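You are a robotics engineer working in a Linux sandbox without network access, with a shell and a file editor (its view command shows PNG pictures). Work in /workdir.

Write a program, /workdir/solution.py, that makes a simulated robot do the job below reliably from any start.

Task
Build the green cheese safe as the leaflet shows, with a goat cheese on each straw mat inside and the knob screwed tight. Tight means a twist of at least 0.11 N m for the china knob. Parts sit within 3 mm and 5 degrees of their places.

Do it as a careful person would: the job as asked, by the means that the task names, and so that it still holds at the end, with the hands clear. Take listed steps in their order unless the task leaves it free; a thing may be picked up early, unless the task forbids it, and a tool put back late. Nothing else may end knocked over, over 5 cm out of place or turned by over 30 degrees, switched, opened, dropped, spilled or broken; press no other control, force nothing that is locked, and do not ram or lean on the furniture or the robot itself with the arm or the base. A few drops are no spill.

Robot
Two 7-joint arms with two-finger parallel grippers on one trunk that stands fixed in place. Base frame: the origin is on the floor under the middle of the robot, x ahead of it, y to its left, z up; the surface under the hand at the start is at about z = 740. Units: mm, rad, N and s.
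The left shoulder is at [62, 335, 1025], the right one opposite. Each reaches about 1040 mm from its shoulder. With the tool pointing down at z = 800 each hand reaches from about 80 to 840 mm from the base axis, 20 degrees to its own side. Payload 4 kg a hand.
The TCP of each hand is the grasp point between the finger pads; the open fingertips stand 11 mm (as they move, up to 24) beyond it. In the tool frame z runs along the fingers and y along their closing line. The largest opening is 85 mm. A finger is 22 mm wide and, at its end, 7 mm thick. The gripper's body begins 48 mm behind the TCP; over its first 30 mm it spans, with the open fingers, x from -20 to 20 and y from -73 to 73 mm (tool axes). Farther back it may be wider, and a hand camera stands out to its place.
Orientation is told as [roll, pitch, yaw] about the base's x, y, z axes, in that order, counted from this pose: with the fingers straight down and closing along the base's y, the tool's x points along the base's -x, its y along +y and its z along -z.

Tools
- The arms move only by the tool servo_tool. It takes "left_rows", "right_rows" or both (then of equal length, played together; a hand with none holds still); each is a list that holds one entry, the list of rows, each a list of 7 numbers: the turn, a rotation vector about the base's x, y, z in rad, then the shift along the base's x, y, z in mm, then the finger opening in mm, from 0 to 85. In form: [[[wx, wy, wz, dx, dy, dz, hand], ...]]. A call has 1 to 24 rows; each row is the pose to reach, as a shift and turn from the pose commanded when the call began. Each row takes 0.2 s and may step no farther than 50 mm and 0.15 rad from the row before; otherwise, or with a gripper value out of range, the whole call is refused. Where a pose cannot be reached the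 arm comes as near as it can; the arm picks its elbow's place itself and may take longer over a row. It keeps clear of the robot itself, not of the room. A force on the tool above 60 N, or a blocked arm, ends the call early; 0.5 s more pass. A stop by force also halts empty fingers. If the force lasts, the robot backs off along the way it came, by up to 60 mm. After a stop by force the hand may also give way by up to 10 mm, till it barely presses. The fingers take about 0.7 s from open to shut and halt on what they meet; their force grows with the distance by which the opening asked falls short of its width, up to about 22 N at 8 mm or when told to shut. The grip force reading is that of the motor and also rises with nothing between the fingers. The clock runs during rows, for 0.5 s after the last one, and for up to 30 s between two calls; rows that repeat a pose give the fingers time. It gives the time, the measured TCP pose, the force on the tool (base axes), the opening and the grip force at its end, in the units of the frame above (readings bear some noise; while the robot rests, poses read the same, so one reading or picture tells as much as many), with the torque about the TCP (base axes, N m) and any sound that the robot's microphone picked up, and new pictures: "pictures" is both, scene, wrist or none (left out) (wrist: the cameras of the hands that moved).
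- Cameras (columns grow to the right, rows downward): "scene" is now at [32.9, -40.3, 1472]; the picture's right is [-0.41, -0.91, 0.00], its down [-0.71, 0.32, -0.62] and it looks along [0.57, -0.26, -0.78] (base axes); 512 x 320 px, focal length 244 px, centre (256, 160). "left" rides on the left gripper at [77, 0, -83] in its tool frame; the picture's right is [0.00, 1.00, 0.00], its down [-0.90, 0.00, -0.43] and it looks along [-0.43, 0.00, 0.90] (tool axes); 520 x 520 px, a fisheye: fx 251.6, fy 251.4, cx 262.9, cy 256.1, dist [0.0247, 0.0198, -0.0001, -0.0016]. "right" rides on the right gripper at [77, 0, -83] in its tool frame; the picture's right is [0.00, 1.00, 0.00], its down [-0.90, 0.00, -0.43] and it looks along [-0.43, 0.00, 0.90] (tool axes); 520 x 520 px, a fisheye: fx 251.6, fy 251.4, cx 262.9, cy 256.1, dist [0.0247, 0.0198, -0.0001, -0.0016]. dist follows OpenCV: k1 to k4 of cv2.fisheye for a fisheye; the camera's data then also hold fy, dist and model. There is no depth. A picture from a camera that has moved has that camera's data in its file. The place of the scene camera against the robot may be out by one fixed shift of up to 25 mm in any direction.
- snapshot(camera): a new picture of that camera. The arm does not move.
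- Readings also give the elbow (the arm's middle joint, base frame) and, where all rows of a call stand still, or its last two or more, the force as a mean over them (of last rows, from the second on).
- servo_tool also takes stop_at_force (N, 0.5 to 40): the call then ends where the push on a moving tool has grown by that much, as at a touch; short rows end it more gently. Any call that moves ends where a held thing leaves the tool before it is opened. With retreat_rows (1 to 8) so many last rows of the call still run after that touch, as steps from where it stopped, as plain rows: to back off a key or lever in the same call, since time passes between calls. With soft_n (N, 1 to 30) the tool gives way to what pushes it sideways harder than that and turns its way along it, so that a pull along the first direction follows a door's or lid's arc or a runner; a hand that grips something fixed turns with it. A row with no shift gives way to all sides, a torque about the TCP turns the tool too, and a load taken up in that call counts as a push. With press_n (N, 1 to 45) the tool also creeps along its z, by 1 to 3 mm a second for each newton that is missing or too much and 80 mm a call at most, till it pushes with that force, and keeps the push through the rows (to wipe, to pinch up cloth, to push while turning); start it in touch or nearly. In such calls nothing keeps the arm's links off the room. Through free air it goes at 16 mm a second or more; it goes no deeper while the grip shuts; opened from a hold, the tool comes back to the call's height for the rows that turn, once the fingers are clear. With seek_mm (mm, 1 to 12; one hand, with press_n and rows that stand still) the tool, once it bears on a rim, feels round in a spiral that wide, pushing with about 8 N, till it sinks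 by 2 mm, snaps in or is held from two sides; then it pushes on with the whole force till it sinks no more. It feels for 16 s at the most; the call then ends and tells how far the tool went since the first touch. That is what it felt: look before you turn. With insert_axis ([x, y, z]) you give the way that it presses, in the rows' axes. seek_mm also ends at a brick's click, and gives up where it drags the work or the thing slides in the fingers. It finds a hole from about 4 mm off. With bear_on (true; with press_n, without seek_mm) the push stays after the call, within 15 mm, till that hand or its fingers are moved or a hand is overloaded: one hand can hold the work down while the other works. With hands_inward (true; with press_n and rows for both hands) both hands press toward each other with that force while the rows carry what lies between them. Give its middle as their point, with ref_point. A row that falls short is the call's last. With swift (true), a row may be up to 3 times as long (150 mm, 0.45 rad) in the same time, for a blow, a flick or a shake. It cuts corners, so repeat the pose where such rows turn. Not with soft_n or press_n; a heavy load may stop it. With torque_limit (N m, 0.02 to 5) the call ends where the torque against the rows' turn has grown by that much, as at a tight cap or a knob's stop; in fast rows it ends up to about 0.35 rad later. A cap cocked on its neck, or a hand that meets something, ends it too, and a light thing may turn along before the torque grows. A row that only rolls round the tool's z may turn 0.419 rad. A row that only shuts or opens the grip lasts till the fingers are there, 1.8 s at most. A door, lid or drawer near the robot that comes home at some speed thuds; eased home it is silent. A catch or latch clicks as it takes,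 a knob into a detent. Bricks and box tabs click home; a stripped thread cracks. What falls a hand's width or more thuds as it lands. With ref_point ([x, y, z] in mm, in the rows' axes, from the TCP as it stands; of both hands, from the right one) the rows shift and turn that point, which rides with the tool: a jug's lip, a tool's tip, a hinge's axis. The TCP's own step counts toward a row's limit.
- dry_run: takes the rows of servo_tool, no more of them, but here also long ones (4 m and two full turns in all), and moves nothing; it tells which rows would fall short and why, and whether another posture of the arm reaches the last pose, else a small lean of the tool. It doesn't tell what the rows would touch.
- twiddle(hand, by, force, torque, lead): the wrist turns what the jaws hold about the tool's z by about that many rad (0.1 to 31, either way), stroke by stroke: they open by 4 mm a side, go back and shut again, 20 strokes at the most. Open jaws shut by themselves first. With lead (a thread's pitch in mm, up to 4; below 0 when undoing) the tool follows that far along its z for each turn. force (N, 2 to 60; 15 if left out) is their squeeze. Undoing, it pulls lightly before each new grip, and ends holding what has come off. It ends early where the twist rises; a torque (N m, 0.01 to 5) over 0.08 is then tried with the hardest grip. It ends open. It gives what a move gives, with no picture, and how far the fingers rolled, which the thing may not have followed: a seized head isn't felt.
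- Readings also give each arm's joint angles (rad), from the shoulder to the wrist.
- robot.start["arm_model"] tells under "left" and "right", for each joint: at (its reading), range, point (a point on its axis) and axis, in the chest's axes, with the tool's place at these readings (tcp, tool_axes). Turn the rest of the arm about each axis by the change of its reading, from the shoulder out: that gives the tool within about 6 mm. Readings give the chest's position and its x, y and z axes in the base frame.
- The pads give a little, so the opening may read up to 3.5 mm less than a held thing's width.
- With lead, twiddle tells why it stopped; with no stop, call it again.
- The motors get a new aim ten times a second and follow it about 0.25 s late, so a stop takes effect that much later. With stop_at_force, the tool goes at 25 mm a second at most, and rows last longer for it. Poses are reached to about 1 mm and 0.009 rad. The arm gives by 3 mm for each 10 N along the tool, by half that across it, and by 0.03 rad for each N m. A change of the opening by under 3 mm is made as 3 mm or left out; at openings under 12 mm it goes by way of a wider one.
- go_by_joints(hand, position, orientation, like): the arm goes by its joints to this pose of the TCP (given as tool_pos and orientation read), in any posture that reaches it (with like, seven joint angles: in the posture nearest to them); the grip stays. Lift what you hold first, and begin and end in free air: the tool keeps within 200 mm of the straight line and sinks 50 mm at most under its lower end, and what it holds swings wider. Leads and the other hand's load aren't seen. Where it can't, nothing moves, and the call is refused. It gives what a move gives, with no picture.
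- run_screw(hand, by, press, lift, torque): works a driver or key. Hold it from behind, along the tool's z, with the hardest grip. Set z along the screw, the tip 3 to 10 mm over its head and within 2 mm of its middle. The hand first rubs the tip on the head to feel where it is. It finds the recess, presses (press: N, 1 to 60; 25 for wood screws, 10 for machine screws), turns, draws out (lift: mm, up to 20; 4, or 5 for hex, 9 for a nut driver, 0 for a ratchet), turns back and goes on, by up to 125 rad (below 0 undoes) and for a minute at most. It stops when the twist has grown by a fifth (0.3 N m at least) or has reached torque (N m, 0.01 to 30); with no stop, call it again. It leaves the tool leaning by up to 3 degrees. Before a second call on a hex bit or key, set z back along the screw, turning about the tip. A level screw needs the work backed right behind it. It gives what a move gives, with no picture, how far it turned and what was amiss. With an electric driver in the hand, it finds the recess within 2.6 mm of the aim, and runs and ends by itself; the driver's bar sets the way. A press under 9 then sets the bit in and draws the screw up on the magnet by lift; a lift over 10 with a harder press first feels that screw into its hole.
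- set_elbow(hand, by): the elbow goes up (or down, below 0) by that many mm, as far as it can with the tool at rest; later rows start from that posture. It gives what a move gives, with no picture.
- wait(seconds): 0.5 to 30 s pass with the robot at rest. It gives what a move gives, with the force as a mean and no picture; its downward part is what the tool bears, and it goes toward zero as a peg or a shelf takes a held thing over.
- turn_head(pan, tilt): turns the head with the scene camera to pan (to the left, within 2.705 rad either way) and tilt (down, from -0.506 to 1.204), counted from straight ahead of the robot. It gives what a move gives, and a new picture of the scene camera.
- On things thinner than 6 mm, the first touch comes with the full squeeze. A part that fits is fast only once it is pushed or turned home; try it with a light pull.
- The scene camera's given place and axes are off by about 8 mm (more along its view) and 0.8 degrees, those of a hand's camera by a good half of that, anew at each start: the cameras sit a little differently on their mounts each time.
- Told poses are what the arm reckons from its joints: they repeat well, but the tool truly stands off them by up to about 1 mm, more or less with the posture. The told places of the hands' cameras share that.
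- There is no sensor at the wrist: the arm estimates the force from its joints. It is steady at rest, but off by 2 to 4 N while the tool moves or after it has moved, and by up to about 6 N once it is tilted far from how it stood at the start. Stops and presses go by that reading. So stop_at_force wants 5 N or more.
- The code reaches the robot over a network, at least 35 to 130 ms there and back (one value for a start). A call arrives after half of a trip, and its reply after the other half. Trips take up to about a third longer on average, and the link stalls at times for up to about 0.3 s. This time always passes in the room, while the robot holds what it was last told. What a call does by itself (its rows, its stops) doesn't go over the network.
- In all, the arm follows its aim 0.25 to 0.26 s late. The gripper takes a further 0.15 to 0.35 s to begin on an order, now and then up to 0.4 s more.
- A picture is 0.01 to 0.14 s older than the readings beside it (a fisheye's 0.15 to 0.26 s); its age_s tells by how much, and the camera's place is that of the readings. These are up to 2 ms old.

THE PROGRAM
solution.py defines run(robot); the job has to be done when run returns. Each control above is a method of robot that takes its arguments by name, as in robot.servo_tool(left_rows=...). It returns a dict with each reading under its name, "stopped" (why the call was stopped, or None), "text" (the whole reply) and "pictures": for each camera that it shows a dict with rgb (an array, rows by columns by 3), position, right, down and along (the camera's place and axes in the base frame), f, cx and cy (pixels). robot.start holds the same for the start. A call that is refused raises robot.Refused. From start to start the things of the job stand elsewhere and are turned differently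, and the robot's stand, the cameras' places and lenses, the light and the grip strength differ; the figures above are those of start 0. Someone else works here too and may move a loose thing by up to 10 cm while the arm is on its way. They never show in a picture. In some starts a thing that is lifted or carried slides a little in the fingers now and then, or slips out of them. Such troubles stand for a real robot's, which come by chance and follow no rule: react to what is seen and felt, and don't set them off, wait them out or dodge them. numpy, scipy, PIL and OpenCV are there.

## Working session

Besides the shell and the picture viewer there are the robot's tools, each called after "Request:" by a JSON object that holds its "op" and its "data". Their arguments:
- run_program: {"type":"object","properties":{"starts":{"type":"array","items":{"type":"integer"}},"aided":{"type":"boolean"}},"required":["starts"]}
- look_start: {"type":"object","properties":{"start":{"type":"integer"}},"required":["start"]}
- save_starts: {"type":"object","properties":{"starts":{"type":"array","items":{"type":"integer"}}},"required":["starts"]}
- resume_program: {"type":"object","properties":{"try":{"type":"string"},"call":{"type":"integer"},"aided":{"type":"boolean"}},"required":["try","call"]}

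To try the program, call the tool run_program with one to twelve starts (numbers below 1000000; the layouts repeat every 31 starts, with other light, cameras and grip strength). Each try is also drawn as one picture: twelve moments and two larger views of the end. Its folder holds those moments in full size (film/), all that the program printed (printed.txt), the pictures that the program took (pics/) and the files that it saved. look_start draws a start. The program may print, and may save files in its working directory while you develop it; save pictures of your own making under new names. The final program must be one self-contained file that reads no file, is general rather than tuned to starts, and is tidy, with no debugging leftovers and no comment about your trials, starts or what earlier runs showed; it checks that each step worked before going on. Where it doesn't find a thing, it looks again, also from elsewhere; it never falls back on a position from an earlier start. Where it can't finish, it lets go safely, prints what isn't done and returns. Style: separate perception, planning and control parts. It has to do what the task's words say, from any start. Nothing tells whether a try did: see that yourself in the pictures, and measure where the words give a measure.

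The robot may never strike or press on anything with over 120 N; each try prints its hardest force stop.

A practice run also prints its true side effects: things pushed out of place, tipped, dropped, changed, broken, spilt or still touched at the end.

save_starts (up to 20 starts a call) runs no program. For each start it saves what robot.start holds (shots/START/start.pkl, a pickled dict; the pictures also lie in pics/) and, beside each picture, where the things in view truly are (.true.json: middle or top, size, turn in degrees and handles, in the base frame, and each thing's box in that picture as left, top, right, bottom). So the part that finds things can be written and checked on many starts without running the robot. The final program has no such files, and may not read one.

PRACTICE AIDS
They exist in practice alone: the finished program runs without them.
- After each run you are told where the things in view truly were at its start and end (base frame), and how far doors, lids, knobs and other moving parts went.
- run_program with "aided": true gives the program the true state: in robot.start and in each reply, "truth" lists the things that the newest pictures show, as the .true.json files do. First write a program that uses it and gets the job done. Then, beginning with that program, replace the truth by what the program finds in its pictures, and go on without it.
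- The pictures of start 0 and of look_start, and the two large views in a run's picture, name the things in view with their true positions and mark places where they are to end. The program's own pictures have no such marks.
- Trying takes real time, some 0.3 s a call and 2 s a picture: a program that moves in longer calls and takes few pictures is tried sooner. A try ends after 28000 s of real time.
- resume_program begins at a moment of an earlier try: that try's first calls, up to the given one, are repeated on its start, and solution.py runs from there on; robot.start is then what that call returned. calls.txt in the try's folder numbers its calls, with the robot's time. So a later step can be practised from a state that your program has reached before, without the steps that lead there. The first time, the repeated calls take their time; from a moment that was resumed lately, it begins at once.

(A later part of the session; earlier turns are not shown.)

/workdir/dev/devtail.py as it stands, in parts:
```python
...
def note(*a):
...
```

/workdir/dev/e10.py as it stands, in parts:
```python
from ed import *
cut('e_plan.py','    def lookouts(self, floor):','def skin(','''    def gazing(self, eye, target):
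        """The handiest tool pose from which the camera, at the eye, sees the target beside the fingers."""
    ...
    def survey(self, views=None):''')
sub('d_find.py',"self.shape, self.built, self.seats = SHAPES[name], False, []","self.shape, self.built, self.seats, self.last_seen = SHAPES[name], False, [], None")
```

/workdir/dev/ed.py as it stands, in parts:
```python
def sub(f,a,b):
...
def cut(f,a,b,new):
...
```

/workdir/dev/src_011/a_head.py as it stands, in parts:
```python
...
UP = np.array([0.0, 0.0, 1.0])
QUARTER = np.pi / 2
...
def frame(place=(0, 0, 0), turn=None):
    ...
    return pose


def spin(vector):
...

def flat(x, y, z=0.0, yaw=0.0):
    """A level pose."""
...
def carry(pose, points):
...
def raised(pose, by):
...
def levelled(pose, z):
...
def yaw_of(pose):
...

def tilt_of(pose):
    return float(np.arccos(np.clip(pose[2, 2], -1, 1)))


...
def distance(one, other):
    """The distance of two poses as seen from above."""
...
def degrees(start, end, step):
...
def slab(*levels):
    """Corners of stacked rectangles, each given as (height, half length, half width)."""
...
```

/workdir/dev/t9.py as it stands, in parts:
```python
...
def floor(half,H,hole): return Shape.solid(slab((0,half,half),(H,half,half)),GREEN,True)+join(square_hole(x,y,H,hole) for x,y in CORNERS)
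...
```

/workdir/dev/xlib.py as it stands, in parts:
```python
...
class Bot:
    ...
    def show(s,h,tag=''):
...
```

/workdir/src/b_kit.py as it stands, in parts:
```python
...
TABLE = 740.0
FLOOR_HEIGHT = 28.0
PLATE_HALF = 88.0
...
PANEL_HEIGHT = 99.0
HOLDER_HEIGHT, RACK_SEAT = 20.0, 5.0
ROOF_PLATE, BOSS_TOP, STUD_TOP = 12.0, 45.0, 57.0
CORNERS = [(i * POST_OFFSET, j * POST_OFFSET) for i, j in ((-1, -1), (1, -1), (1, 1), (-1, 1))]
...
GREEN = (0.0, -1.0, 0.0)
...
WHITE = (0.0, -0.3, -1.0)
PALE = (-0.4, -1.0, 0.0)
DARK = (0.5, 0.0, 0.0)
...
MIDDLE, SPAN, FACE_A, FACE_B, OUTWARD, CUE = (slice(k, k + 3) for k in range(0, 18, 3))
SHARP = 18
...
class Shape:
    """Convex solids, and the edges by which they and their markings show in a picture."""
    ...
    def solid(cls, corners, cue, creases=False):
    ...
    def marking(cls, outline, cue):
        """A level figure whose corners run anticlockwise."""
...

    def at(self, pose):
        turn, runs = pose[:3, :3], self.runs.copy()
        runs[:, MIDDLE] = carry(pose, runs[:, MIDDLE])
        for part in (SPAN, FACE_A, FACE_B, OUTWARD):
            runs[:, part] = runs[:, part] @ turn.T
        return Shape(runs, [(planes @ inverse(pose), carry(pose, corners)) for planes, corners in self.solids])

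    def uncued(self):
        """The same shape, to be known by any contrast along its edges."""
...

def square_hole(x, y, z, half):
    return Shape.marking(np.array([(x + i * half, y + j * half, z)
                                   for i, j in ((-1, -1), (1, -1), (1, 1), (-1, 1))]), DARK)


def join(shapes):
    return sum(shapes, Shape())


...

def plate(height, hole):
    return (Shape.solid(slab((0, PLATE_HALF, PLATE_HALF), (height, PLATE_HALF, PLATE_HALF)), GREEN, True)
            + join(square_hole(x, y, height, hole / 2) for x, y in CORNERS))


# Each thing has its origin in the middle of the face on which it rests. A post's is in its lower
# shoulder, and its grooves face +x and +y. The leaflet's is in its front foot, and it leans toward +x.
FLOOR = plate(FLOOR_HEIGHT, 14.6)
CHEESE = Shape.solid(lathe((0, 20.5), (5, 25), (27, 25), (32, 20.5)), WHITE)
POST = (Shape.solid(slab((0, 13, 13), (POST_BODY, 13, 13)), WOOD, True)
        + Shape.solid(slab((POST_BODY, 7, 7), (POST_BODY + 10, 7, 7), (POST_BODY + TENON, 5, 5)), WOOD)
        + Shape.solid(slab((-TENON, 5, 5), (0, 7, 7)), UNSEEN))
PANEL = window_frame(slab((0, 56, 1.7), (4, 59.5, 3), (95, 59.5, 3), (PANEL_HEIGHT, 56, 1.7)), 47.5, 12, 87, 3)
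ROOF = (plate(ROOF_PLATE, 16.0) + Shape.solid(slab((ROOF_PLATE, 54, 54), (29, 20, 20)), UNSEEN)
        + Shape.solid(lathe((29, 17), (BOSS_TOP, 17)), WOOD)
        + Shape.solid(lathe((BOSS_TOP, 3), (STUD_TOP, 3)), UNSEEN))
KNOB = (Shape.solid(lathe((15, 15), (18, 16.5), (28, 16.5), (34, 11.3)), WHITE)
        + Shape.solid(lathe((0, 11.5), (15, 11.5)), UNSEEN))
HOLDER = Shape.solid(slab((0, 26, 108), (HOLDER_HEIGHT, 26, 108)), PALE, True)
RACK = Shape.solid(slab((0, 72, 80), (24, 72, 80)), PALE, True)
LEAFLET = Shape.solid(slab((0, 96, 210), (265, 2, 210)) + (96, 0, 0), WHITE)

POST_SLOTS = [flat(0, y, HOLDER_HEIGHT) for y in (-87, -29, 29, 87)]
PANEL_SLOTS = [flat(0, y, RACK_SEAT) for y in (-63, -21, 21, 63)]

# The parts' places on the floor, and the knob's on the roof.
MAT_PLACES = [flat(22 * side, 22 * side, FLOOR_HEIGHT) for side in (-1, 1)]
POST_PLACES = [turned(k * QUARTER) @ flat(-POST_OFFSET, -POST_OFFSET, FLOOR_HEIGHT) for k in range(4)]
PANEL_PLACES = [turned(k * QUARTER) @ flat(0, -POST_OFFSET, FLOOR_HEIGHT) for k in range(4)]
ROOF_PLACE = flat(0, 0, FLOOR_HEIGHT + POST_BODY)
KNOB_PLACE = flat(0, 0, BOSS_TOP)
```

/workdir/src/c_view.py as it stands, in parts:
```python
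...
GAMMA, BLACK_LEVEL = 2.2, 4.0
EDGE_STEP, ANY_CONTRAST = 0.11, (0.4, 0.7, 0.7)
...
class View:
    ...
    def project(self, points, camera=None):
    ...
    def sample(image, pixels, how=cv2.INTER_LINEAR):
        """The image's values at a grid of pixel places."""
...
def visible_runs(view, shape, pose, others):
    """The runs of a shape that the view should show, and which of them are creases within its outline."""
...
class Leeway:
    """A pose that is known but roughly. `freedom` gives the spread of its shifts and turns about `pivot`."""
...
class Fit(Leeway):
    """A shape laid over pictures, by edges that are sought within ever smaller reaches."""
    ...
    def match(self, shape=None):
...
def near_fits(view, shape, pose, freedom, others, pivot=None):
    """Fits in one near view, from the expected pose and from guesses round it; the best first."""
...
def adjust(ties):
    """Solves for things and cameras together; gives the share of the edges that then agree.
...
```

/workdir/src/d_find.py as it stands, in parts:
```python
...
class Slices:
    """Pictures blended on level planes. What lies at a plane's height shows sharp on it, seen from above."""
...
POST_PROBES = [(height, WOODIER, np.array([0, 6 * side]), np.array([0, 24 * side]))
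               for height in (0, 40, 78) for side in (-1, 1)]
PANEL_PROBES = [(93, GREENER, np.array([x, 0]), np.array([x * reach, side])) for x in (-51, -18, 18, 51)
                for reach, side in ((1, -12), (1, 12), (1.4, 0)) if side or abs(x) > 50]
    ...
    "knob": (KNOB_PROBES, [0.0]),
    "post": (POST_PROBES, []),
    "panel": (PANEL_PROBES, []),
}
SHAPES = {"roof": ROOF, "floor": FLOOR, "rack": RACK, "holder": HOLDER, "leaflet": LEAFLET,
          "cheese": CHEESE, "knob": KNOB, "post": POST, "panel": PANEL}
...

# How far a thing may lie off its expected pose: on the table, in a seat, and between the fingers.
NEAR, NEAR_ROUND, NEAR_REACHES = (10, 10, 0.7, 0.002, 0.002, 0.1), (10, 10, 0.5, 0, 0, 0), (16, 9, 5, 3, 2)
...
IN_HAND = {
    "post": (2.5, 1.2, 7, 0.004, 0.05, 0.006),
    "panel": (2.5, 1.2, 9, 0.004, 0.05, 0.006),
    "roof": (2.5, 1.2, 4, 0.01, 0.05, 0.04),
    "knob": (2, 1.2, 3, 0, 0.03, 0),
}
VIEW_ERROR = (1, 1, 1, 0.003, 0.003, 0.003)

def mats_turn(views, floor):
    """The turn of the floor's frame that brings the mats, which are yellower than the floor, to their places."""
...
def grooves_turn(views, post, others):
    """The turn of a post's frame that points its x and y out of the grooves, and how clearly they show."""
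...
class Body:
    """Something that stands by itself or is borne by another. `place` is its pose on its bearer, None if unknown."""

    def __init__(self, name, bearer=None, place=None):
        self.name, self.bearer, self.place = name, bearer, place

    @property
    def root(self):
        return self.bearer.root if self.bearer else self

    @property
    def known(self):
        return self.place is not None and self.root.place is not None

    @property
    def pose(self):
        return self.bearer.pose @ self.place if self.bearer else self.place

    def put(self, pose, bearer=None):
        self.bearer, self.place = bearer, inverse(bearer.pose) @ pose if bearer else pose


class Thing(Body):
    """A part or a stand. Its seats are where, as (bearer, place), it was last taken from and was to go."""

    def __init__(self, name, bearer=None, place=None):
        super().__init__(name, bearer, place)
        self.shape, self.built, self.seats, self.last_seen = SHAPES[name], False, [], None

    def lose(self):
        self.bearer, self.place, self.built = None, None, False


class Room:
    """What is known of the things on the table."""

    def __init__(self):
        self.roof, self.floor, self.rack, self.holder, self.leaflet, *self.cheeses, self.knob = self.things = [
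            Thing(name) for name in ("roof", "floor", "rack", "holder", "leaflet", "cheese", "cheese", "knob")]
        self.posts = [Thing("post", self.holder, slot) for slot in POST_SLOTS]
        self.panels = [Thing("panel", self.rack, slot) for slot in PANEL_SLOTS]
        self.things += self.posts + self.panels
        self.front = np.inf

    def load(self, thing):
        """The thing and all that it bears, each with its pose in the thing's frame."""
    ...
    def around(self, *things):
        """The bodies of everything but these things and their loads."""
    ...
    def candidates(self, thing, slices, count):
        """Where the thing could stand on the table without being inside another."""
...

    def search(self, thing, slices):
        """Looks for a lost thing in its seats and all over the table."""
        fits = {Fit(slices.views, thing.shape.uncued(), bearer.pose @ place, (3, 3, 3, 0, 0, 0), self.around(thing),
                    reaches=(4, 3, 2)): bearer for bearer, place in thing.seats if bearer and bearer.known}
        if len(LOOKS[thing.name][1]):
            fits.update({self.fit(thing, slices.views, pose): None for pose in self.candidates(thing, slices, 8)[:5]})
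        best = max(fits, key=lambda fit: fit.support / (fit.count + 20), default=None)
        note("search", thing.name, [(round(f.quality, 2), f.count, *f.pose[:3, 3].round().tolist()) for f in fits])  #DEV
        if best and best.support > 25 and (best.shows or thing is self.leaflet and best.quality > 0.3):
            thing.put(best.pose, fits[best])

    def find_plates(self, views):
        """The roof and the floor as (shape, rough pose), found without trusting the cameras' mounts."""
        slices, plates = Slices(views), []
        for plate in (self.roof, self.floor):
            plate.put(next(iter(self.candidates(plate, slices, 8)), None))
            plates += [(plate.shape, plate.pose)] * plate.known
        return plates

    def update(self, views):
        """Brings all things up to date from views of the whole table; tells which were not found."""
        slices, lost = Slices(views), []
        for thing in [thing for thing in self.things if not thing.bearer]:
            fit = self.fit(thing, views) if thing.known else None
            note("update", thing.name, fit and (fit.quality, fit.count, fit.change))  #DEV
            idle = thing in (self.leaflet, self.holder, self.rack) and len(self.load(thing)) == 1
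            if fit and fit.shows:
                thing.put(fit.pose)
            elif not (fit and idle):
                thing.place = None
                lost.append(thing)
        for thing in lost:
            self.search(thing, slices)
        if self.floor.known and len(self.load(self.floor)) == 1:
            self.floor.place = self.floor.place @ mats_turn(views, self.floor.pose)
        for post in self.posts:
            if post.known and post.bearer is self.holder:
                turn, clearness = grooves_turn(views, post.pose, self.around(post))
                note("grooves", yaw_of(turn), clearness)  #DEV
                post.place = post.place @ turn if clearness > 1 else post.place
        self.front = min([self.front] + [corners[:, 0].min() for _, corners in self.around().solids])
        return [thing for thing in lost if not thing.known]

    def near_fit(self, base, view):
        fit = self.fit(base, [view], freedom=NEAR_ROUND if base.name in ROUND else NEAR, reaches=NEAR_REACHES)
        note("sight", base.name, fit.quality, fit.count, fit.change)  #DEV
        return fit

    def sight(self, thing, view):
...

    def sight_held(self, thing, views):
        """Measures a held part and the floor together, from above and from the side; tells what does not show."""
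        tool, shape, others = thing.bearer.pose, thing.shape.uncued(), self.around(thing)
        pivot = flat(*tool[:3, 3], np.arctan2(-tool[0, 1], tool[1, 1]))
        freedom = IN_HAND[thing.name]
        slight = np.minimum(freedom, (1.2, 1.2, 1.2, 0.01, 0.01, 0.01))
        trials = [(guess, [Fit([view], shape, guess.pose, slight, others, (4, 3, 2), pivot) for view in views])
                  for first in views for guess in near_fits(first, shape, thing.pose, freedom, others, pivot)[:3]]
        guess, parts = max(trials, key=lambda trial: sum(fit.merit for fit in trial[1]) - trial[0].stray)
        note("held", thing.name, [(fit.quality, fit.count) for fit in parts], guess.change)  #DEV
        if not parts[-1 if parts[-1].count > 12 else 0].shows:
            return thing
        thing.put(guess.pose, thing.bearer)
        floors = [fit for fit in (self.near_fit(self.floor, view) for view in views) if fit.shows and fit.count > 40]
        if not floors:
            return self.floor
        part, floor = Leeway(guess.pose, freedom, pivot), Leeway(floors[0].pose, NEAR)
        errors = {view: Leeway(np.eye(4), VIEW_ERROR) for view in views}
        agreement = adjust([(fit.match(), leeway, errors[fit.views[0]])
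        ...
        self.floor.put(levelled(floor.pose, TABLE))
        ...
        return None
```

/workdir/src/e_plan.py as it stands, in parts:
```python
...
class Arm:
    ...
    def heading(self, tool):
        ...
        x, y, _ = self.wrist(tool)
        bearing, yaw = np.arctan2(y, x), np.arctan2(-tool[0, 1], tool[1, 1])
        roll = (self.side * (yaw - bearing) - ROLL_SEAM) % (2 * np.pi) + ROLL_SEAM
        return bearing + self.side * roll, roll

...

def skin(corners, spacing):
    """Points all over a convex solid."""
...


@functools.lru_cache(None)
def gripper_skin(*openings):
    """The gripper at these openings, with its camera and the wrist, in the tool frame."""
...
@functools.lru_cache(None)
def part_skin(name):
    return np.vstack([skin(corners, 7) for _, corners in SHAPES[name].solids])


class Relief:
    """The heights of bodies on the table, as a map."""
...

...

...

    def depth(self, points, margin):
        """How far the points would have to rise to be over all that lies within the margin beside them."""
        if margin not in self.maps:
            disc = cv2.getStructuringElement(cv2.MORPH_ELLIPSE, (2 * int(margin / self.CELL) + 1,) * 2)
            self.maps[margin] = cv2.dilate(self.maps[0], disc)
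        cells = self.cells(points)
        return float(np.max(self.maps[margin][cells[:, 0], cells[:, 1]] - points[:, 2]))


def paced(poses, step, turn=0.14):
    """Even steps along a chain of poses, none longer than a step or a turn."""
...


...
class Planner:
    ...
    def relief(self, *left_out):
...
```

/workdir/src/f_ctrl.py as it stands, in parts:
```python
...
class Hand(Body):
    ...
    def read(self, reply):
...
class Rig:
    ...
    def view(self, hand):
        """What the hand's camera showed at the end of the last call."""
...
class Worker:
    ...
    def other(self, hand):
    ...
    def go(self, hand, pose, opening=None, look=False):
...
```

View /workdir/v/a.png

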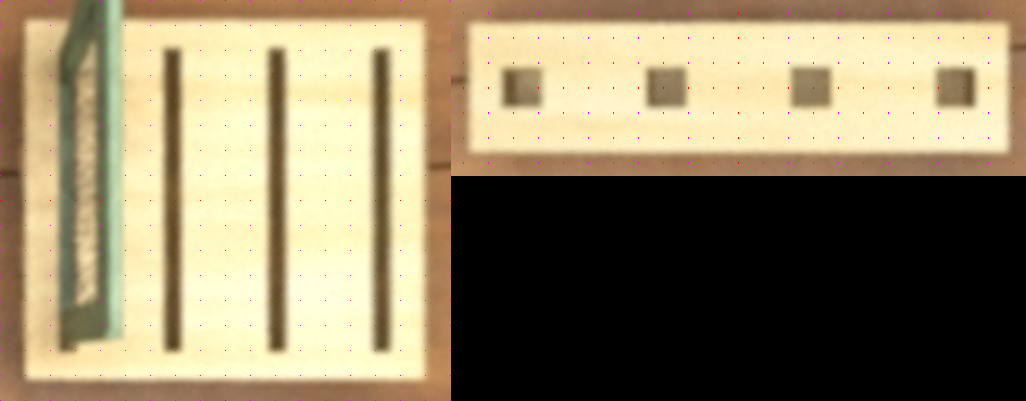

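```bash
cd /workdir/dev && cp -r ../src src_018 && cat > e11.py <<'EOF'
from ed import *
# ---------------- kit
cut('b_kit.py','def square_hole','def join','''def hole(x, y, z, half_x, half_y):
    return Shape.marking(slab((z, half_x, half_y))[[0, 2, 3, 1]] + (x, y, 0), DARK)


''')
cut('b_kit.py','def plate(','# Each thing','''def plate(height, half_hole):
    return (Shape.solid(slab((0, PLATE_HALF, PLATE_HALF), (height, PLATE_HALF, PLATE_HALF)), GREEN, True)
            + join(hole(x, y, height, half_hole, half_hole) for x, y in CORNERS))


''')
sub('b_kit.py','plate(FLOOR_HEIGHT, 14.6)','plate(FLOOR_HEIGHT, 7.3)')
sub('b_kit.py','plate(ROOF_PLATE, 16.0)','plate(ROOF_PLATE, 8.0)')
sub('b_kit.py','HOLDER_HEIGHT, RACK_SEAT = 20.0, 5.0','HOLDER_HEIGHT, RACK_HEIGHT, RACK_SEAT = 20.0, 24.0, 5.0')
cut('b_kit.py','HOLDER = Shape','# The parts','''LEAFLET = Shape.solid(slab((0, 96, 210), (265, 2, 210)) + (96, 0, 0), WHITE)

POST_SLOTS = [flat(0, y, HOLDER_HEIGHT) for y in (-87, -29, 29, 87)]
PANEL_SLOTS = [flat(0, y, RACK_SEAT) for y in (-63, -21, 21, 63)]
HOLDER = (Shape.solid(slab((0, 26, 108), (HOLDER_HEIGHT, 26, 108)), PALE, True)
          + join(hole(0, slot[1, 3], HOLDER_HEIGHT, 8, 8) for slot in POST_SLOTS))
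RACK = (Shape.solid(slab((0, 72, 80), (RACK_HEIGHT, 72, 80)), PALE, True)
        + join(hole(0, slot[1, 3], RACK_HEIGHT, 60.5, 3.5) for slot in PANEL_SLOTS))

SHAPES = {"roof": ROOF, "floor": FLOOR, "rack": RACK, "holder": HOLDER, "leaflet": LEAFLET,
          "cheese": CHEESE, "knob": KNOB, "post": POST, "panel": PANEL}
ROUND = ("cheese", "knob")
REVERSIBLE = ("cheese", "post", "panel")


def likenesses(name):
    """The changes of a part's frame by which it may stand either way up."""
    over = frame(2 * SHAPES[name].middle * UP, spin((np.pi, 0, 0)))
    return [np.eye(4), over] if name in REVERSIBLE else [np.eye(4)]


''')
sub('b_kit.py','''    def at(self, pose):''','''    @property
    def corners(self):
        return np.vstack([corners for _, corners in self.solids])

    @property
    def middle(self):
        return (self.corners.min(axis=0) + self.corners.max(axis=0)) / 2

    def at(self, pose):''')
cut('d_find.py','SHAPES = {','# How far a thing may','\n')
# skin and Relief move to the kit
s=open('/workdir/src/e_plan.py').read()
def take(a,b):
    global s
    i=s.index(a); j=s.index(b,i+1); t=s[i:j]; s=s[:i]+s[j:]; return t
t1=take('def skin(','@functools'); t2=take('@functools.lru_cache(None)\ndef part_skin','class Relief'); t3=take('class Relief','def paced')
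open('/workdir/src/e_plan.py','w').write(s)
open('/workdir/src/b_kit.py','a').write('\n\n'+t1+t2+t3)
cut('b_kit.py','    def depth(self, points, margin):',None,'''    def depth(self, points, margin):
        """How far a set of points would have to rise to be over all that lies within the margin beside them."""
        if margin not in self.maps:
            disc = cv2.getStructuringElement(cv2.MORPH_ELLIPSE, (2 * int(margin / self.CELL) + 1,) * 2)
            self.maps[margin] = cv2.dilate(self.maps[0], disc)
        cells = self.cells(points)
        return np.max(self.maps[margin][cells[..., 0], cells[..., 1]] - points[..., 2], axis=-1)
''')
sub('b_kit.py','''def part_skin(name):
    return np.vstack([skin(corners, 7) for _, corners in SHAPES[name].solids])''','''def part_skin(name, spacing=7):
    solids = [PANEL.corners] if name == "panel" else [corners for _, corners in SHAPES[name].solids]
    return np.vstack([skin(corners, spacing) for corners in solids])''')

# ---------------- the hunt
open('/workdir/src/c_wide.py','w').write('''class EdgeMap:
    """The edges in a view that known things do not account for, as they fall on the table's plane.

    An edge is kept as a complex number at twice its angle, so that clutter cancels out when the map is blurred.
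    """
    CELL, SIZE = 1.25, 960

    def __init__(self, view, spot, known):
        self.eye, self.corner = np.float32(view.pose[:3, 3]), np.float32(spot[:2, 3] - self.CELL * self.SIZE / 2)
        grid = np.stack(np.indices((self.SIZE, self.SIZE)), axis=-1) * self.CELL + self.corner
        pixels = view.project(np.dstack([grid, np.full(grid.shape[:2], TABLE)]))
        planes = view.sample(view.planes, pixels) * np.float32(ANY_CONTRAST) * GAMMA
        dy, dx = (cv2.Sobel(planes, -1, *order) / 4 for order in ((1, 0), (0, 1)))
        edges = cv2.GaussianBlur(np.dstack([(dy * dy - dx * dx).sum(axis=2), -2 * (dx * dy).sum(axis=2)]), (0, 0), 0.8)
        power = np.linalg.norm(edges, axis=2) + 1e-9
        runs, _ = visible_runs(view, known, np.eye(4), Shape())
        lines = view.project(runs[:, None, MIDDLE] + runs[:, None, SPAN] * [[-1.5], [1.5]])
        strange = cv2.polylines(view.clear.copy(), lines.round().astype(np.int32), False, 0, 3)
        strength = np.minimum(np.sqrt(power) / EDGE_STEP, 1) * view.sample(strange, pixels, cv2.INTER_NEAREST)
        self.edges, self.blurred = edges * (strength / cv2.dilate(power, np.ones((5, 5))))[..., None], {}

    def votes(self, middles, spans, blur):
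        """How well the map bears out runs, whose middles and spans are given coordinate by coordinate."""
        if blur not in self.blurred:
            self.blurred[blur] = blur * cv2.GaussianBlur(self.edges, (0, 0), blur).view(np.complex64)[..., 0]
        slopes = (middles[:2] - self.eye[:2, None, None]) / np.minimum(middles[2] - self.eye[2], -60)
        places = slopes * (np.float32(TABLE) - self.eye[2]) + (self.eye[:2] - self.corner)[:, None, None]
        edge = self.blurred[blur][tuple((places / self.CELL + 0.5).clip(0, self.SIZE - 1).astype(np.int32))]
        x, y = spans[:2] - spans[2] * slopes
        return (edge.real * (x * x - y * y) + 2 * edge.imag * x * y) / np.maximum(x * x + y * y, 4)


class Swarm:
    """Many poses in which a fallen part might lie round a spot, thinned out and nudged toward what the views show."""
    STAGES = ((5, 3000, 60), (3, 600, 90), (1.5, 100, 150))
    DEEPEST_SEAT, HIGHEST = 22.0, TABLE + 180

    def __init__(self, name, views, spot, spreads, known, random):
        self.maps, self.relief, self.random = [EdgeMap(view, spot, known) for view in views], Relief(known), random
        self.origin = frame(-SHAPES[name].middle)
        self.runs = np.float32(random.permutation(SHAPES[name].at(self.origin).runs))
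        self.points = carry(self.origin, random.permutation(part_skin(name, 25))[:70])
        count = 2500 * max(spreads)
        sides = np.array([(0, 0, 0), (2, 0, 0), (1, 0, 0), (-1, 0, 0), (0, 1, 0)])[random.integers(5, size=count)]
        tilts = random.normal(size=(count, 3)) * (1, 1, 0) * random.choice((0, 0.15, 0.45), (count, 1))
        yaws = np.outer(random.uniform(0, 2 * np.pi, count), UP)
        self.turns = (Rotation.from_rotvec(tilts) * Rotation.from_rotvec(yaws)
                      * Rotation.from_rotvec(sides * QUARTER)).as_matrix()
        self.places = (spot[:3, 3] + random.normal(size=(count, 3)) * random.choice(spreads, (count, 1))) * (1, 1, 0)
        self.places[:, 2] = self.in_batches(self.rise, self.turns, self.places) - random.choice((0, 0, 0, 15), count)

    @staticmethod
    def in_batches(function, turns, places, *more):
        return np.concatenate([function(turns[k:k + 1000], places[k:k + 1000], *more)
                               for k in range(0, len(turns), 1000)])

    def rise(self, turns, places):
        """How far the part would have to rise to rest on what is known."""
        return self.relief.depth(self.points @ turns.transpose(0, 2, 1) + places[:, None], 0)

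    def score(self, turns, places, blur, count):
        runs, turns, places, total = self.runs[:count], np.float32(turns), np.float32(places), 0.0
        middles, spans = (np.ascontiguousarray(np.moveaxis(each, 1, 0)) for each in (
            turns @ runs[:, MIDDLE].T + places[..., None], turns @ runs[:, SPAN].T))
        for edges in self.maps:
            eyes = np.einsum("nij,ni->nj", turns, edges.eye - places)
            a, b = (eyes @ runs[:, face].T > np.sum(runs[:, MIDDLE] * runs[:, face], axis=1) for face in (FACE_A, FACE_B))
            total = total + np.sum(edges.votes(middles, spans, blur) * ((a ^ b) | a & (runs[:, SHARP] > 0)), axis=1)
        return np.where(places[:, 2] < self.HIGHEST, total, -np.inf)

    def best(self, wanted):
        turns, places, size = self.turns, self.places, np.linalg.norm(self.points, axis=1).max()
        scores = self.in_batches(self.score, turns, places, 5, 50)
        for blur, kept, count in self.STAGES:
            order = np.argsort(-scores)
            kinds = np.round(np.column_stack([places, size * np.abs(turns[:, 2])])[order] / 12)
            order = order[np.sort(np.unique(kinds, axis=0, return_index=True)[1])[:kept]]
            turns, places = turns[order], places[order]
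            scores = self.in_batches(self.score, turns, places, blur, count)
            for _ in range(20):
                steps = self.random.normal(size=(len(turns), 6)) * blur * self.random.uniform(0.2, 1.2, (len(turns), 1))
                new_turns, new_places = spin(steps[:, 3:] * 1.5 / size) @ turns, places + steps[:, :3]
                rise = self.rise(new_turns, new_places)
                new_places[:, 2] += np.clip(0, rise - self.DEEPEST_SEAT, rise + 3)
                new_scores = self.in_batches(self.score, new_turns, new_places, blur, count)
                better = new_scores > scores
                turns[better], places[better], scores[better] = new_turns[better], new_places[better], new_scores[better]
        return [frame(places[k], turns[k]) @ self.origin for k in np.argsort(-scores)[:wanted]]
''')
cut('d_find.py','class Thing(Body)','class Room','''class Thing(Body):
    """A part or a stand. Its seats are where, as (bearer, place), it was last taken from and was to go.

    It is upset while it lies anyhow after a fall, or is on its way back from there.
    """

    def __init__(self, name, bearer=None, place=None):
        super().__init__(name, bearer, place)
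        self.shape, self.stand, self.seats = SHAPES[name], bearer, []
        self.built, self.upset, self.last_seen = False, False, None

    def lose(self):
        """Forgets where the thing is, but for the spot at which to look for it."""
        self.last_seen = self.pose if self.known else self.last_seen
        self.bearer, self.place, self.built, self.upset = None, None, False, False


''')
sub('d_find.py','        self.front = np.inf\n','        self.front, self.random = np.inf, np.random.default_rng(0)\n')
cut('d_find.py','    def search(self','    def find_plates','''    def search(self, thing, slices):
        """Looks all over the table for a thing that stands upright on it."""
        fits = [self.fit(thing, slices.views, pose) for pose in self.candidates(thing, slices, 8)[:5]]
        best = max(fits, key=lambda fit: fit.support / (fit.count + 20), default=None)
        note("search", thing.name, [(round(f.quality, 2), f.count, *f.pose[:3, 3].round().tolist()) for f in fits])  #DEV
        if best and best.support > 25 and (best.shows or thing is self.leaflet and best.quality > 0.3):
            thing.put(best.pose)

    def free_slots(self, stand):
        return [slot for slot in (POST_SLOTS if stand is self.holder else PANEL_SLOTS)
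                if all(distance(thing.place, slot) > 10 for thing in self.things if thing.bearer is stand)]

    def seats(self, thing):
        """The places, as (bearer, place), in which a fallen part may be left to the usual handling."""
        seats = [(thing.stand, slot) for slot in self.free_slots(thing.stand)] if thing.stand else []
        seats += thing.seats[1:] * (thing.name != "post")
        return [(bearer, place) for bearer, place in seats if bearer and bearer.known]

    def hunt(self, thing, views, spot, spreads):
        """The best fit of a part that may lie anyhow round a spot."""
        known = join(other.shape.at(other.pose) for other in self.things if other.known)
        poses = Swarm(thing.name, views, spot, spreads, known, self.random).best(14)
        poses += [bearer.pose @ place for bearer, place in self.seats(thing)]
        fits = [Fit(views, thing.shape.uncued(), pose, ANYHOW, known, (4, 3, 2, 2), frame(carry(pose, thing.shape.middle)))
                for pose in poses]
        note("hunt", thing.name, [(round(f.merit), round(f.quality, 2), *carry(f.pose, thing.shape.middle).round().tolist()) for f in sorted(fits, key=lambda f: -f.merit)[:4]])  #DEV
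        return max(fits, key=lambda fit: fit.merit * fit.quality)

    def found(self, thing, pose):
        """Notes where a fallen part lies: in a seat, upright on the table, or upset."""
        pose = min((pose @ likeness for likeness in likenesses(thing.name)), key=tilt_of)
        thing.put(pose)
        thing.upset = True
        seats = self.seats(thing) + ([] if thing.stand else [(None, levelled(pose, TABLE))])
        for bearer, place in seats:
            seat = bearer.pose @ place if bearer else place
            if np.linalg.norm(pose[:3, 3] - seat[:3, 3]) < 3.5 and tilt_of(pose) < 0.05 and thing.upset:
                thing.put(levelled(pose, seat[2, 3]), bearer)
                thing.upset = False
        note("found", thing.upset, thing.bearer and thing.bearer.name, np.degrees(tilt_of(pose)), thing)  #DEV

''')
sub('d_find.py','VIEW_ERROR =','ANYHOW = (3, 3, 3, 0.05, 0.05, 0.05)\nVIEW_ERROR =')
cut('d_find.py','    def update(self','    def near_fit','''    def update(self, views):
        """Brings the things on the table up to date from views of all of it; tells which were not found."""
        slices, lost = Slices(views), []
        for thing in [thing for thing in self.things if not thing.bearer and not thing.upset]:
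            fit = self.fit(thing, views) if thing.known else None
            note("update", thing.name, fit and (fit.quality, fit.count, fit.change))  #DEV
            if fit and fit.shows:
                thing.put(fit.pose)
            elif not (fit and thing is self.leaflet) and not thing.stand:
                lost.append((thing, thing.place))
                thing.place = None
        for thing, before in lost:
            self.search(thing, slices)
            if not thing.known and thing in (self.holder, self.rack) and len(self.load(thing)) == 1:
                thing.place = before
        if self.floor.known and len(self.load(self.floor)) == 1:
            self.floor.place = self.floor.place @ mats_turn(views, self.floor.pose)
        self.read_grooves(views)
        self.front = min(self.front, self.around().corners[:, 0].min())
        return [thing for thing, _ in lost if not thing.known]

    def read_grooves(self, views):
        for post in self.posts:
            if post.known and post.bearer is self.holder:
                turn, clearness = grooves_turn(views, post.pose, self.around(post))
                note("grooves", yaw_of(turn), clearness, post)  #DEV
                post.place = post.place @ turn if clearness > 1 else post.place

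''')
sub('d_find.py','''    "post": (POST_PROBES, []),
    "panel": (PANEL_PROBES, []),''','''    "post": (POST_PROBES, None),
    "panel": (PANEL_PROBES, None),''')
cut('d_find.py','    def sight_held',None,'''    def sight_held(self, thing, base, views):
        """Measures a held part and its base together, from above and from the side; tells what does not show."""
        tool, shape, others = thing.bearer.pose, thing.shape.uncued(), self.around(thing)
        pivot = flat(*tool[:3, 3], heading_of(tool))
        freedom = np.multiply(IN_HAND[thing.name], 1 + thing.upset)
        slight = np.minimum(freedom, (1.2, 1.2, 1.2, 0.01, 0.01, 0.01))
        trials = [(guess, [Fit([view], shape, guess.pose, slight, others, (4, 3, 2), pivot) for view in views])
                  for first in views for guess in near_fits(first, shape, thing.pose, freedom, others, pivot)[:3]]
        guess, parts = max(trials, key=lambda trial: sum(fit.merit for fit in trial[1]) - trial[0].stray)
        note("held", thing.name, [(fit.quality, fit.count) for fit in parts], guess.change)  #DEV
        if not parts[-1 if parts[-1].count > 12 else 0].shows:
            return thing
        thing.put(guess.pose, thing.bearer)
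        bases = [fit for fit in (self.near_fit(base, view) for view in views) if fit.shows and fit.count > 40]
        if not bases:
            return base
        part, ground = Leeway(guess.pose, freedom, pivot), Leeway(bases[0].pose, NEAR)
        errors = {view: Leeway(np.eye(4), VIEW_ERROR) for view in views}
        agreement = adjust([(fit.match(), leeway, errors[fit.views[0]])
                            for fits, leeway in ((parts, part), (bases, ground)) for fit in fits if fit.shows])
        base.put(levelled(ground.pose, TABLE))
        thing.put(raised(part.pose, TABLE - ground.pose[2, 3]), thing.bearer)
        note("adjusted", agreement, part.change, [e.change[:3] for e in errors.values()], thing, base)  #DEV
        return None
''')
sub('a_head.py','def tilt_of','''def heading_of(tool):
    """The yaw of a tool, whichever way it leans."""
    return float(np.arctan2(-tool[1, 0] - tool[0, 1], tool[1, 1] - tool[0, 0]))


def tilt_of''')
sub('e_plan.py','bearing, yaw = np.arctan2(y, x), np.arctan2(-tool[0, 1], tool[1, 1])\n        roll = (self.side * (yaw - bearing)','bearing = np.arctan2(y, x)\n        roll = (self.side * (heading_of(tool) - bearing)')
EOF
python3 e11.py && cd .. && python3 dev/build.py dev && sed -n 125,215p src/b_kit.py
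```

```text
2016 lines
ROOF = (plate(ROOF_PLATE, 8.0) + Shape.solid(slab((ROOF_PLATE, 54, 54), (29, 20, 20)), UNSEEN)
        + Shape.solid(lathe((29, 17), (BOSS_TOP, 17)), WOOD)
        + Shape.solid(lathe((BOSS_TOP, 3), (STUD_TOP, 3)), UNSEEN))
KNOB = (Shape.solid(lathe((15, 15), (18, 16.5), (28, 16.5), (34, 11.3)), WHITE)
        + Shape.solid(lathe((0, 11.5), (15, 11.5)), UNSEEN))
LEAFLET = Shape.solid(slab((0, 96, 210), (265, 2, 210)) + (96, 0, 0), WHITE)

POST_SLOTS = [flat(0, y, HOLDER_HEIGHT) for y in (-87, -29, 29, 87)]
PANEL_SLOTS = [flat(0, y, RACK_SEAT) for y in (-63, -21, 21, 63)]
HOLDER = (Shape.solid(slab((0, 26, 108), (HOLDER_HEIGHT, 26, 108)), PALE, True)
          + join(hole(0, slot[1, 3], HOLDER_HEIGHT, 8, 8) for slot in POST_SLOTS))
RACK = (Shape.solid(slab((0, 72, 80), (RACK_HEIGHT, 72, 80)), PALE, True)
        + join(hole(0, slot[1, 3], RACK_HEIGHT, 60.5, 3.5) for slot in PANEL_SLOTS))

SHAPES = {"roof": ROOF, "floor": FLOOR, "rack": RACK, "holder": HOLDER, "leaflet": LEAFLET,
          "cheese": CHEESE, "knob": KNOB, "post": POST, "panel": PANEL}
ROUND = ("cheese", "knob")
REVERSIBLE = ("cheese", "post", "panel")


def likenesses(name):
    """The changes of a part's frame by which it may stand either way up."""
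    over = frame(2 * SHAPES[name].middle * UP, spin((np.pi, 0, 0)))
    return [np.eye(4), over] if name in REVERSIBLE else [np.eye(4)]


# The parts' places on the floor, and the knob's on the roof.
MAT_PLACES = [flat(22 * side, 22 * side, FLOOR_HEIGHT) for side in (-1, 1)]
POST_PLACES = [turned(k * QUARTER) @ flat(-POST_OFFSET, -POST_OFFSET, FLOOR_HEIGHT) for k in range(4)]
PANEL_PLACES = [turned(k * QUARTER) @ flat(0, -POST_OFFSET, FLOOR_HEIGHT) for k in range(4)]
ROOF_PLACE = flat(0, 0, FLOOR_HEIGHT + POST_BODY)
KNOB_PLACE = flat(0, 0, BOSS_TOP)




def skin(corners, spacing):
    """Points all over a convex solid."""
    hull = ConvexHull(corners)
    points = [hull.points[hull.vertices]]
    for triangle in hull.points[hull.simplices]:
        count = int(np.linalg.norm(triangle - np.roll(triangle, 1, axis=0), axis=1).max() / spacing) + 1
        shares = [(i, j, count - i - j) for i in range(count + 1) for j in range(count + 1 - i)]
        points.append(shares @ triangle / count)
    points = np.vstack(points)
    _, firsts = np.unique(np.round(points / spacing), axis=0, return_index=True)
    return points[np.union1d(firsts, np.arange(len(hull.vertices)))]


@functools.lru_cache(None)
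def part_skin(name, spacing=7):
    solids = [PANEL.corners] if name == "panel" else [corners for _, corners in SHAPES[name].solids]
    return np.vstack([skin(corners, spacing) for corners in solids])


class Relief:
    """The heights of bodies on the table, as a map."""
    CORNER, CELL, SIZE = np.array([200.0, -800.0]), 2.0, (450, 800)

    def __init__(self, shape):
        heights = np.full(self.SIZE, TABLE, np.float32)
        for planes, corners in shape.solids:
            (x0, y0), (x1, y1) = self.cells(corners.min(axis=0)), self.cells(corners.max(axis=0)) + 1
            places = np.moveaxis(np.mgrid[x0:x1, y0:y1], 0, -1) * self.CELL + self.CORNER
            upward = np.where(np.abs(planes[:, 2]) < 1e-6, 1e-6, planes[:, 2])
            levels = -(places @ planes[:, :2].T + planes[:, 3]) / upward
            top, bottom = levels[..., upward > 0].min(axis=-1), levels[..., upward < 0].max(axis=-1)
            heights[x0:x1, y0:y1] = np.maximum(heights[x0:x1, y0:y1], np.where(top >= bottom, top, TABLE))
        self.maps = {0: heights}

    def cells(self, points):
        return np.clip(np.round((points[..., :2] - self.CORNER) / self.CELL).astype(int), 0, np.array(self.SIZE) - 1)

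    def depth(self, points, margin):
        """How far a set of points would have to rise to be over all that lies within the margin beside them."""
        if margin not in self.maps:
            disc = cv2.getStructuringElement(cv2.MORPH_ELLIPSE, (2 * int(margin / self.CELL) + 1,) * 2)
            self.maps[margin] = cv2.dilate(self.maps[0], disc)
        cells = self.cells(points)
        return np.max(self.maps[margin][cells[..., 0], cells[..., 1]] - points[..., 2], axis=-1)
```

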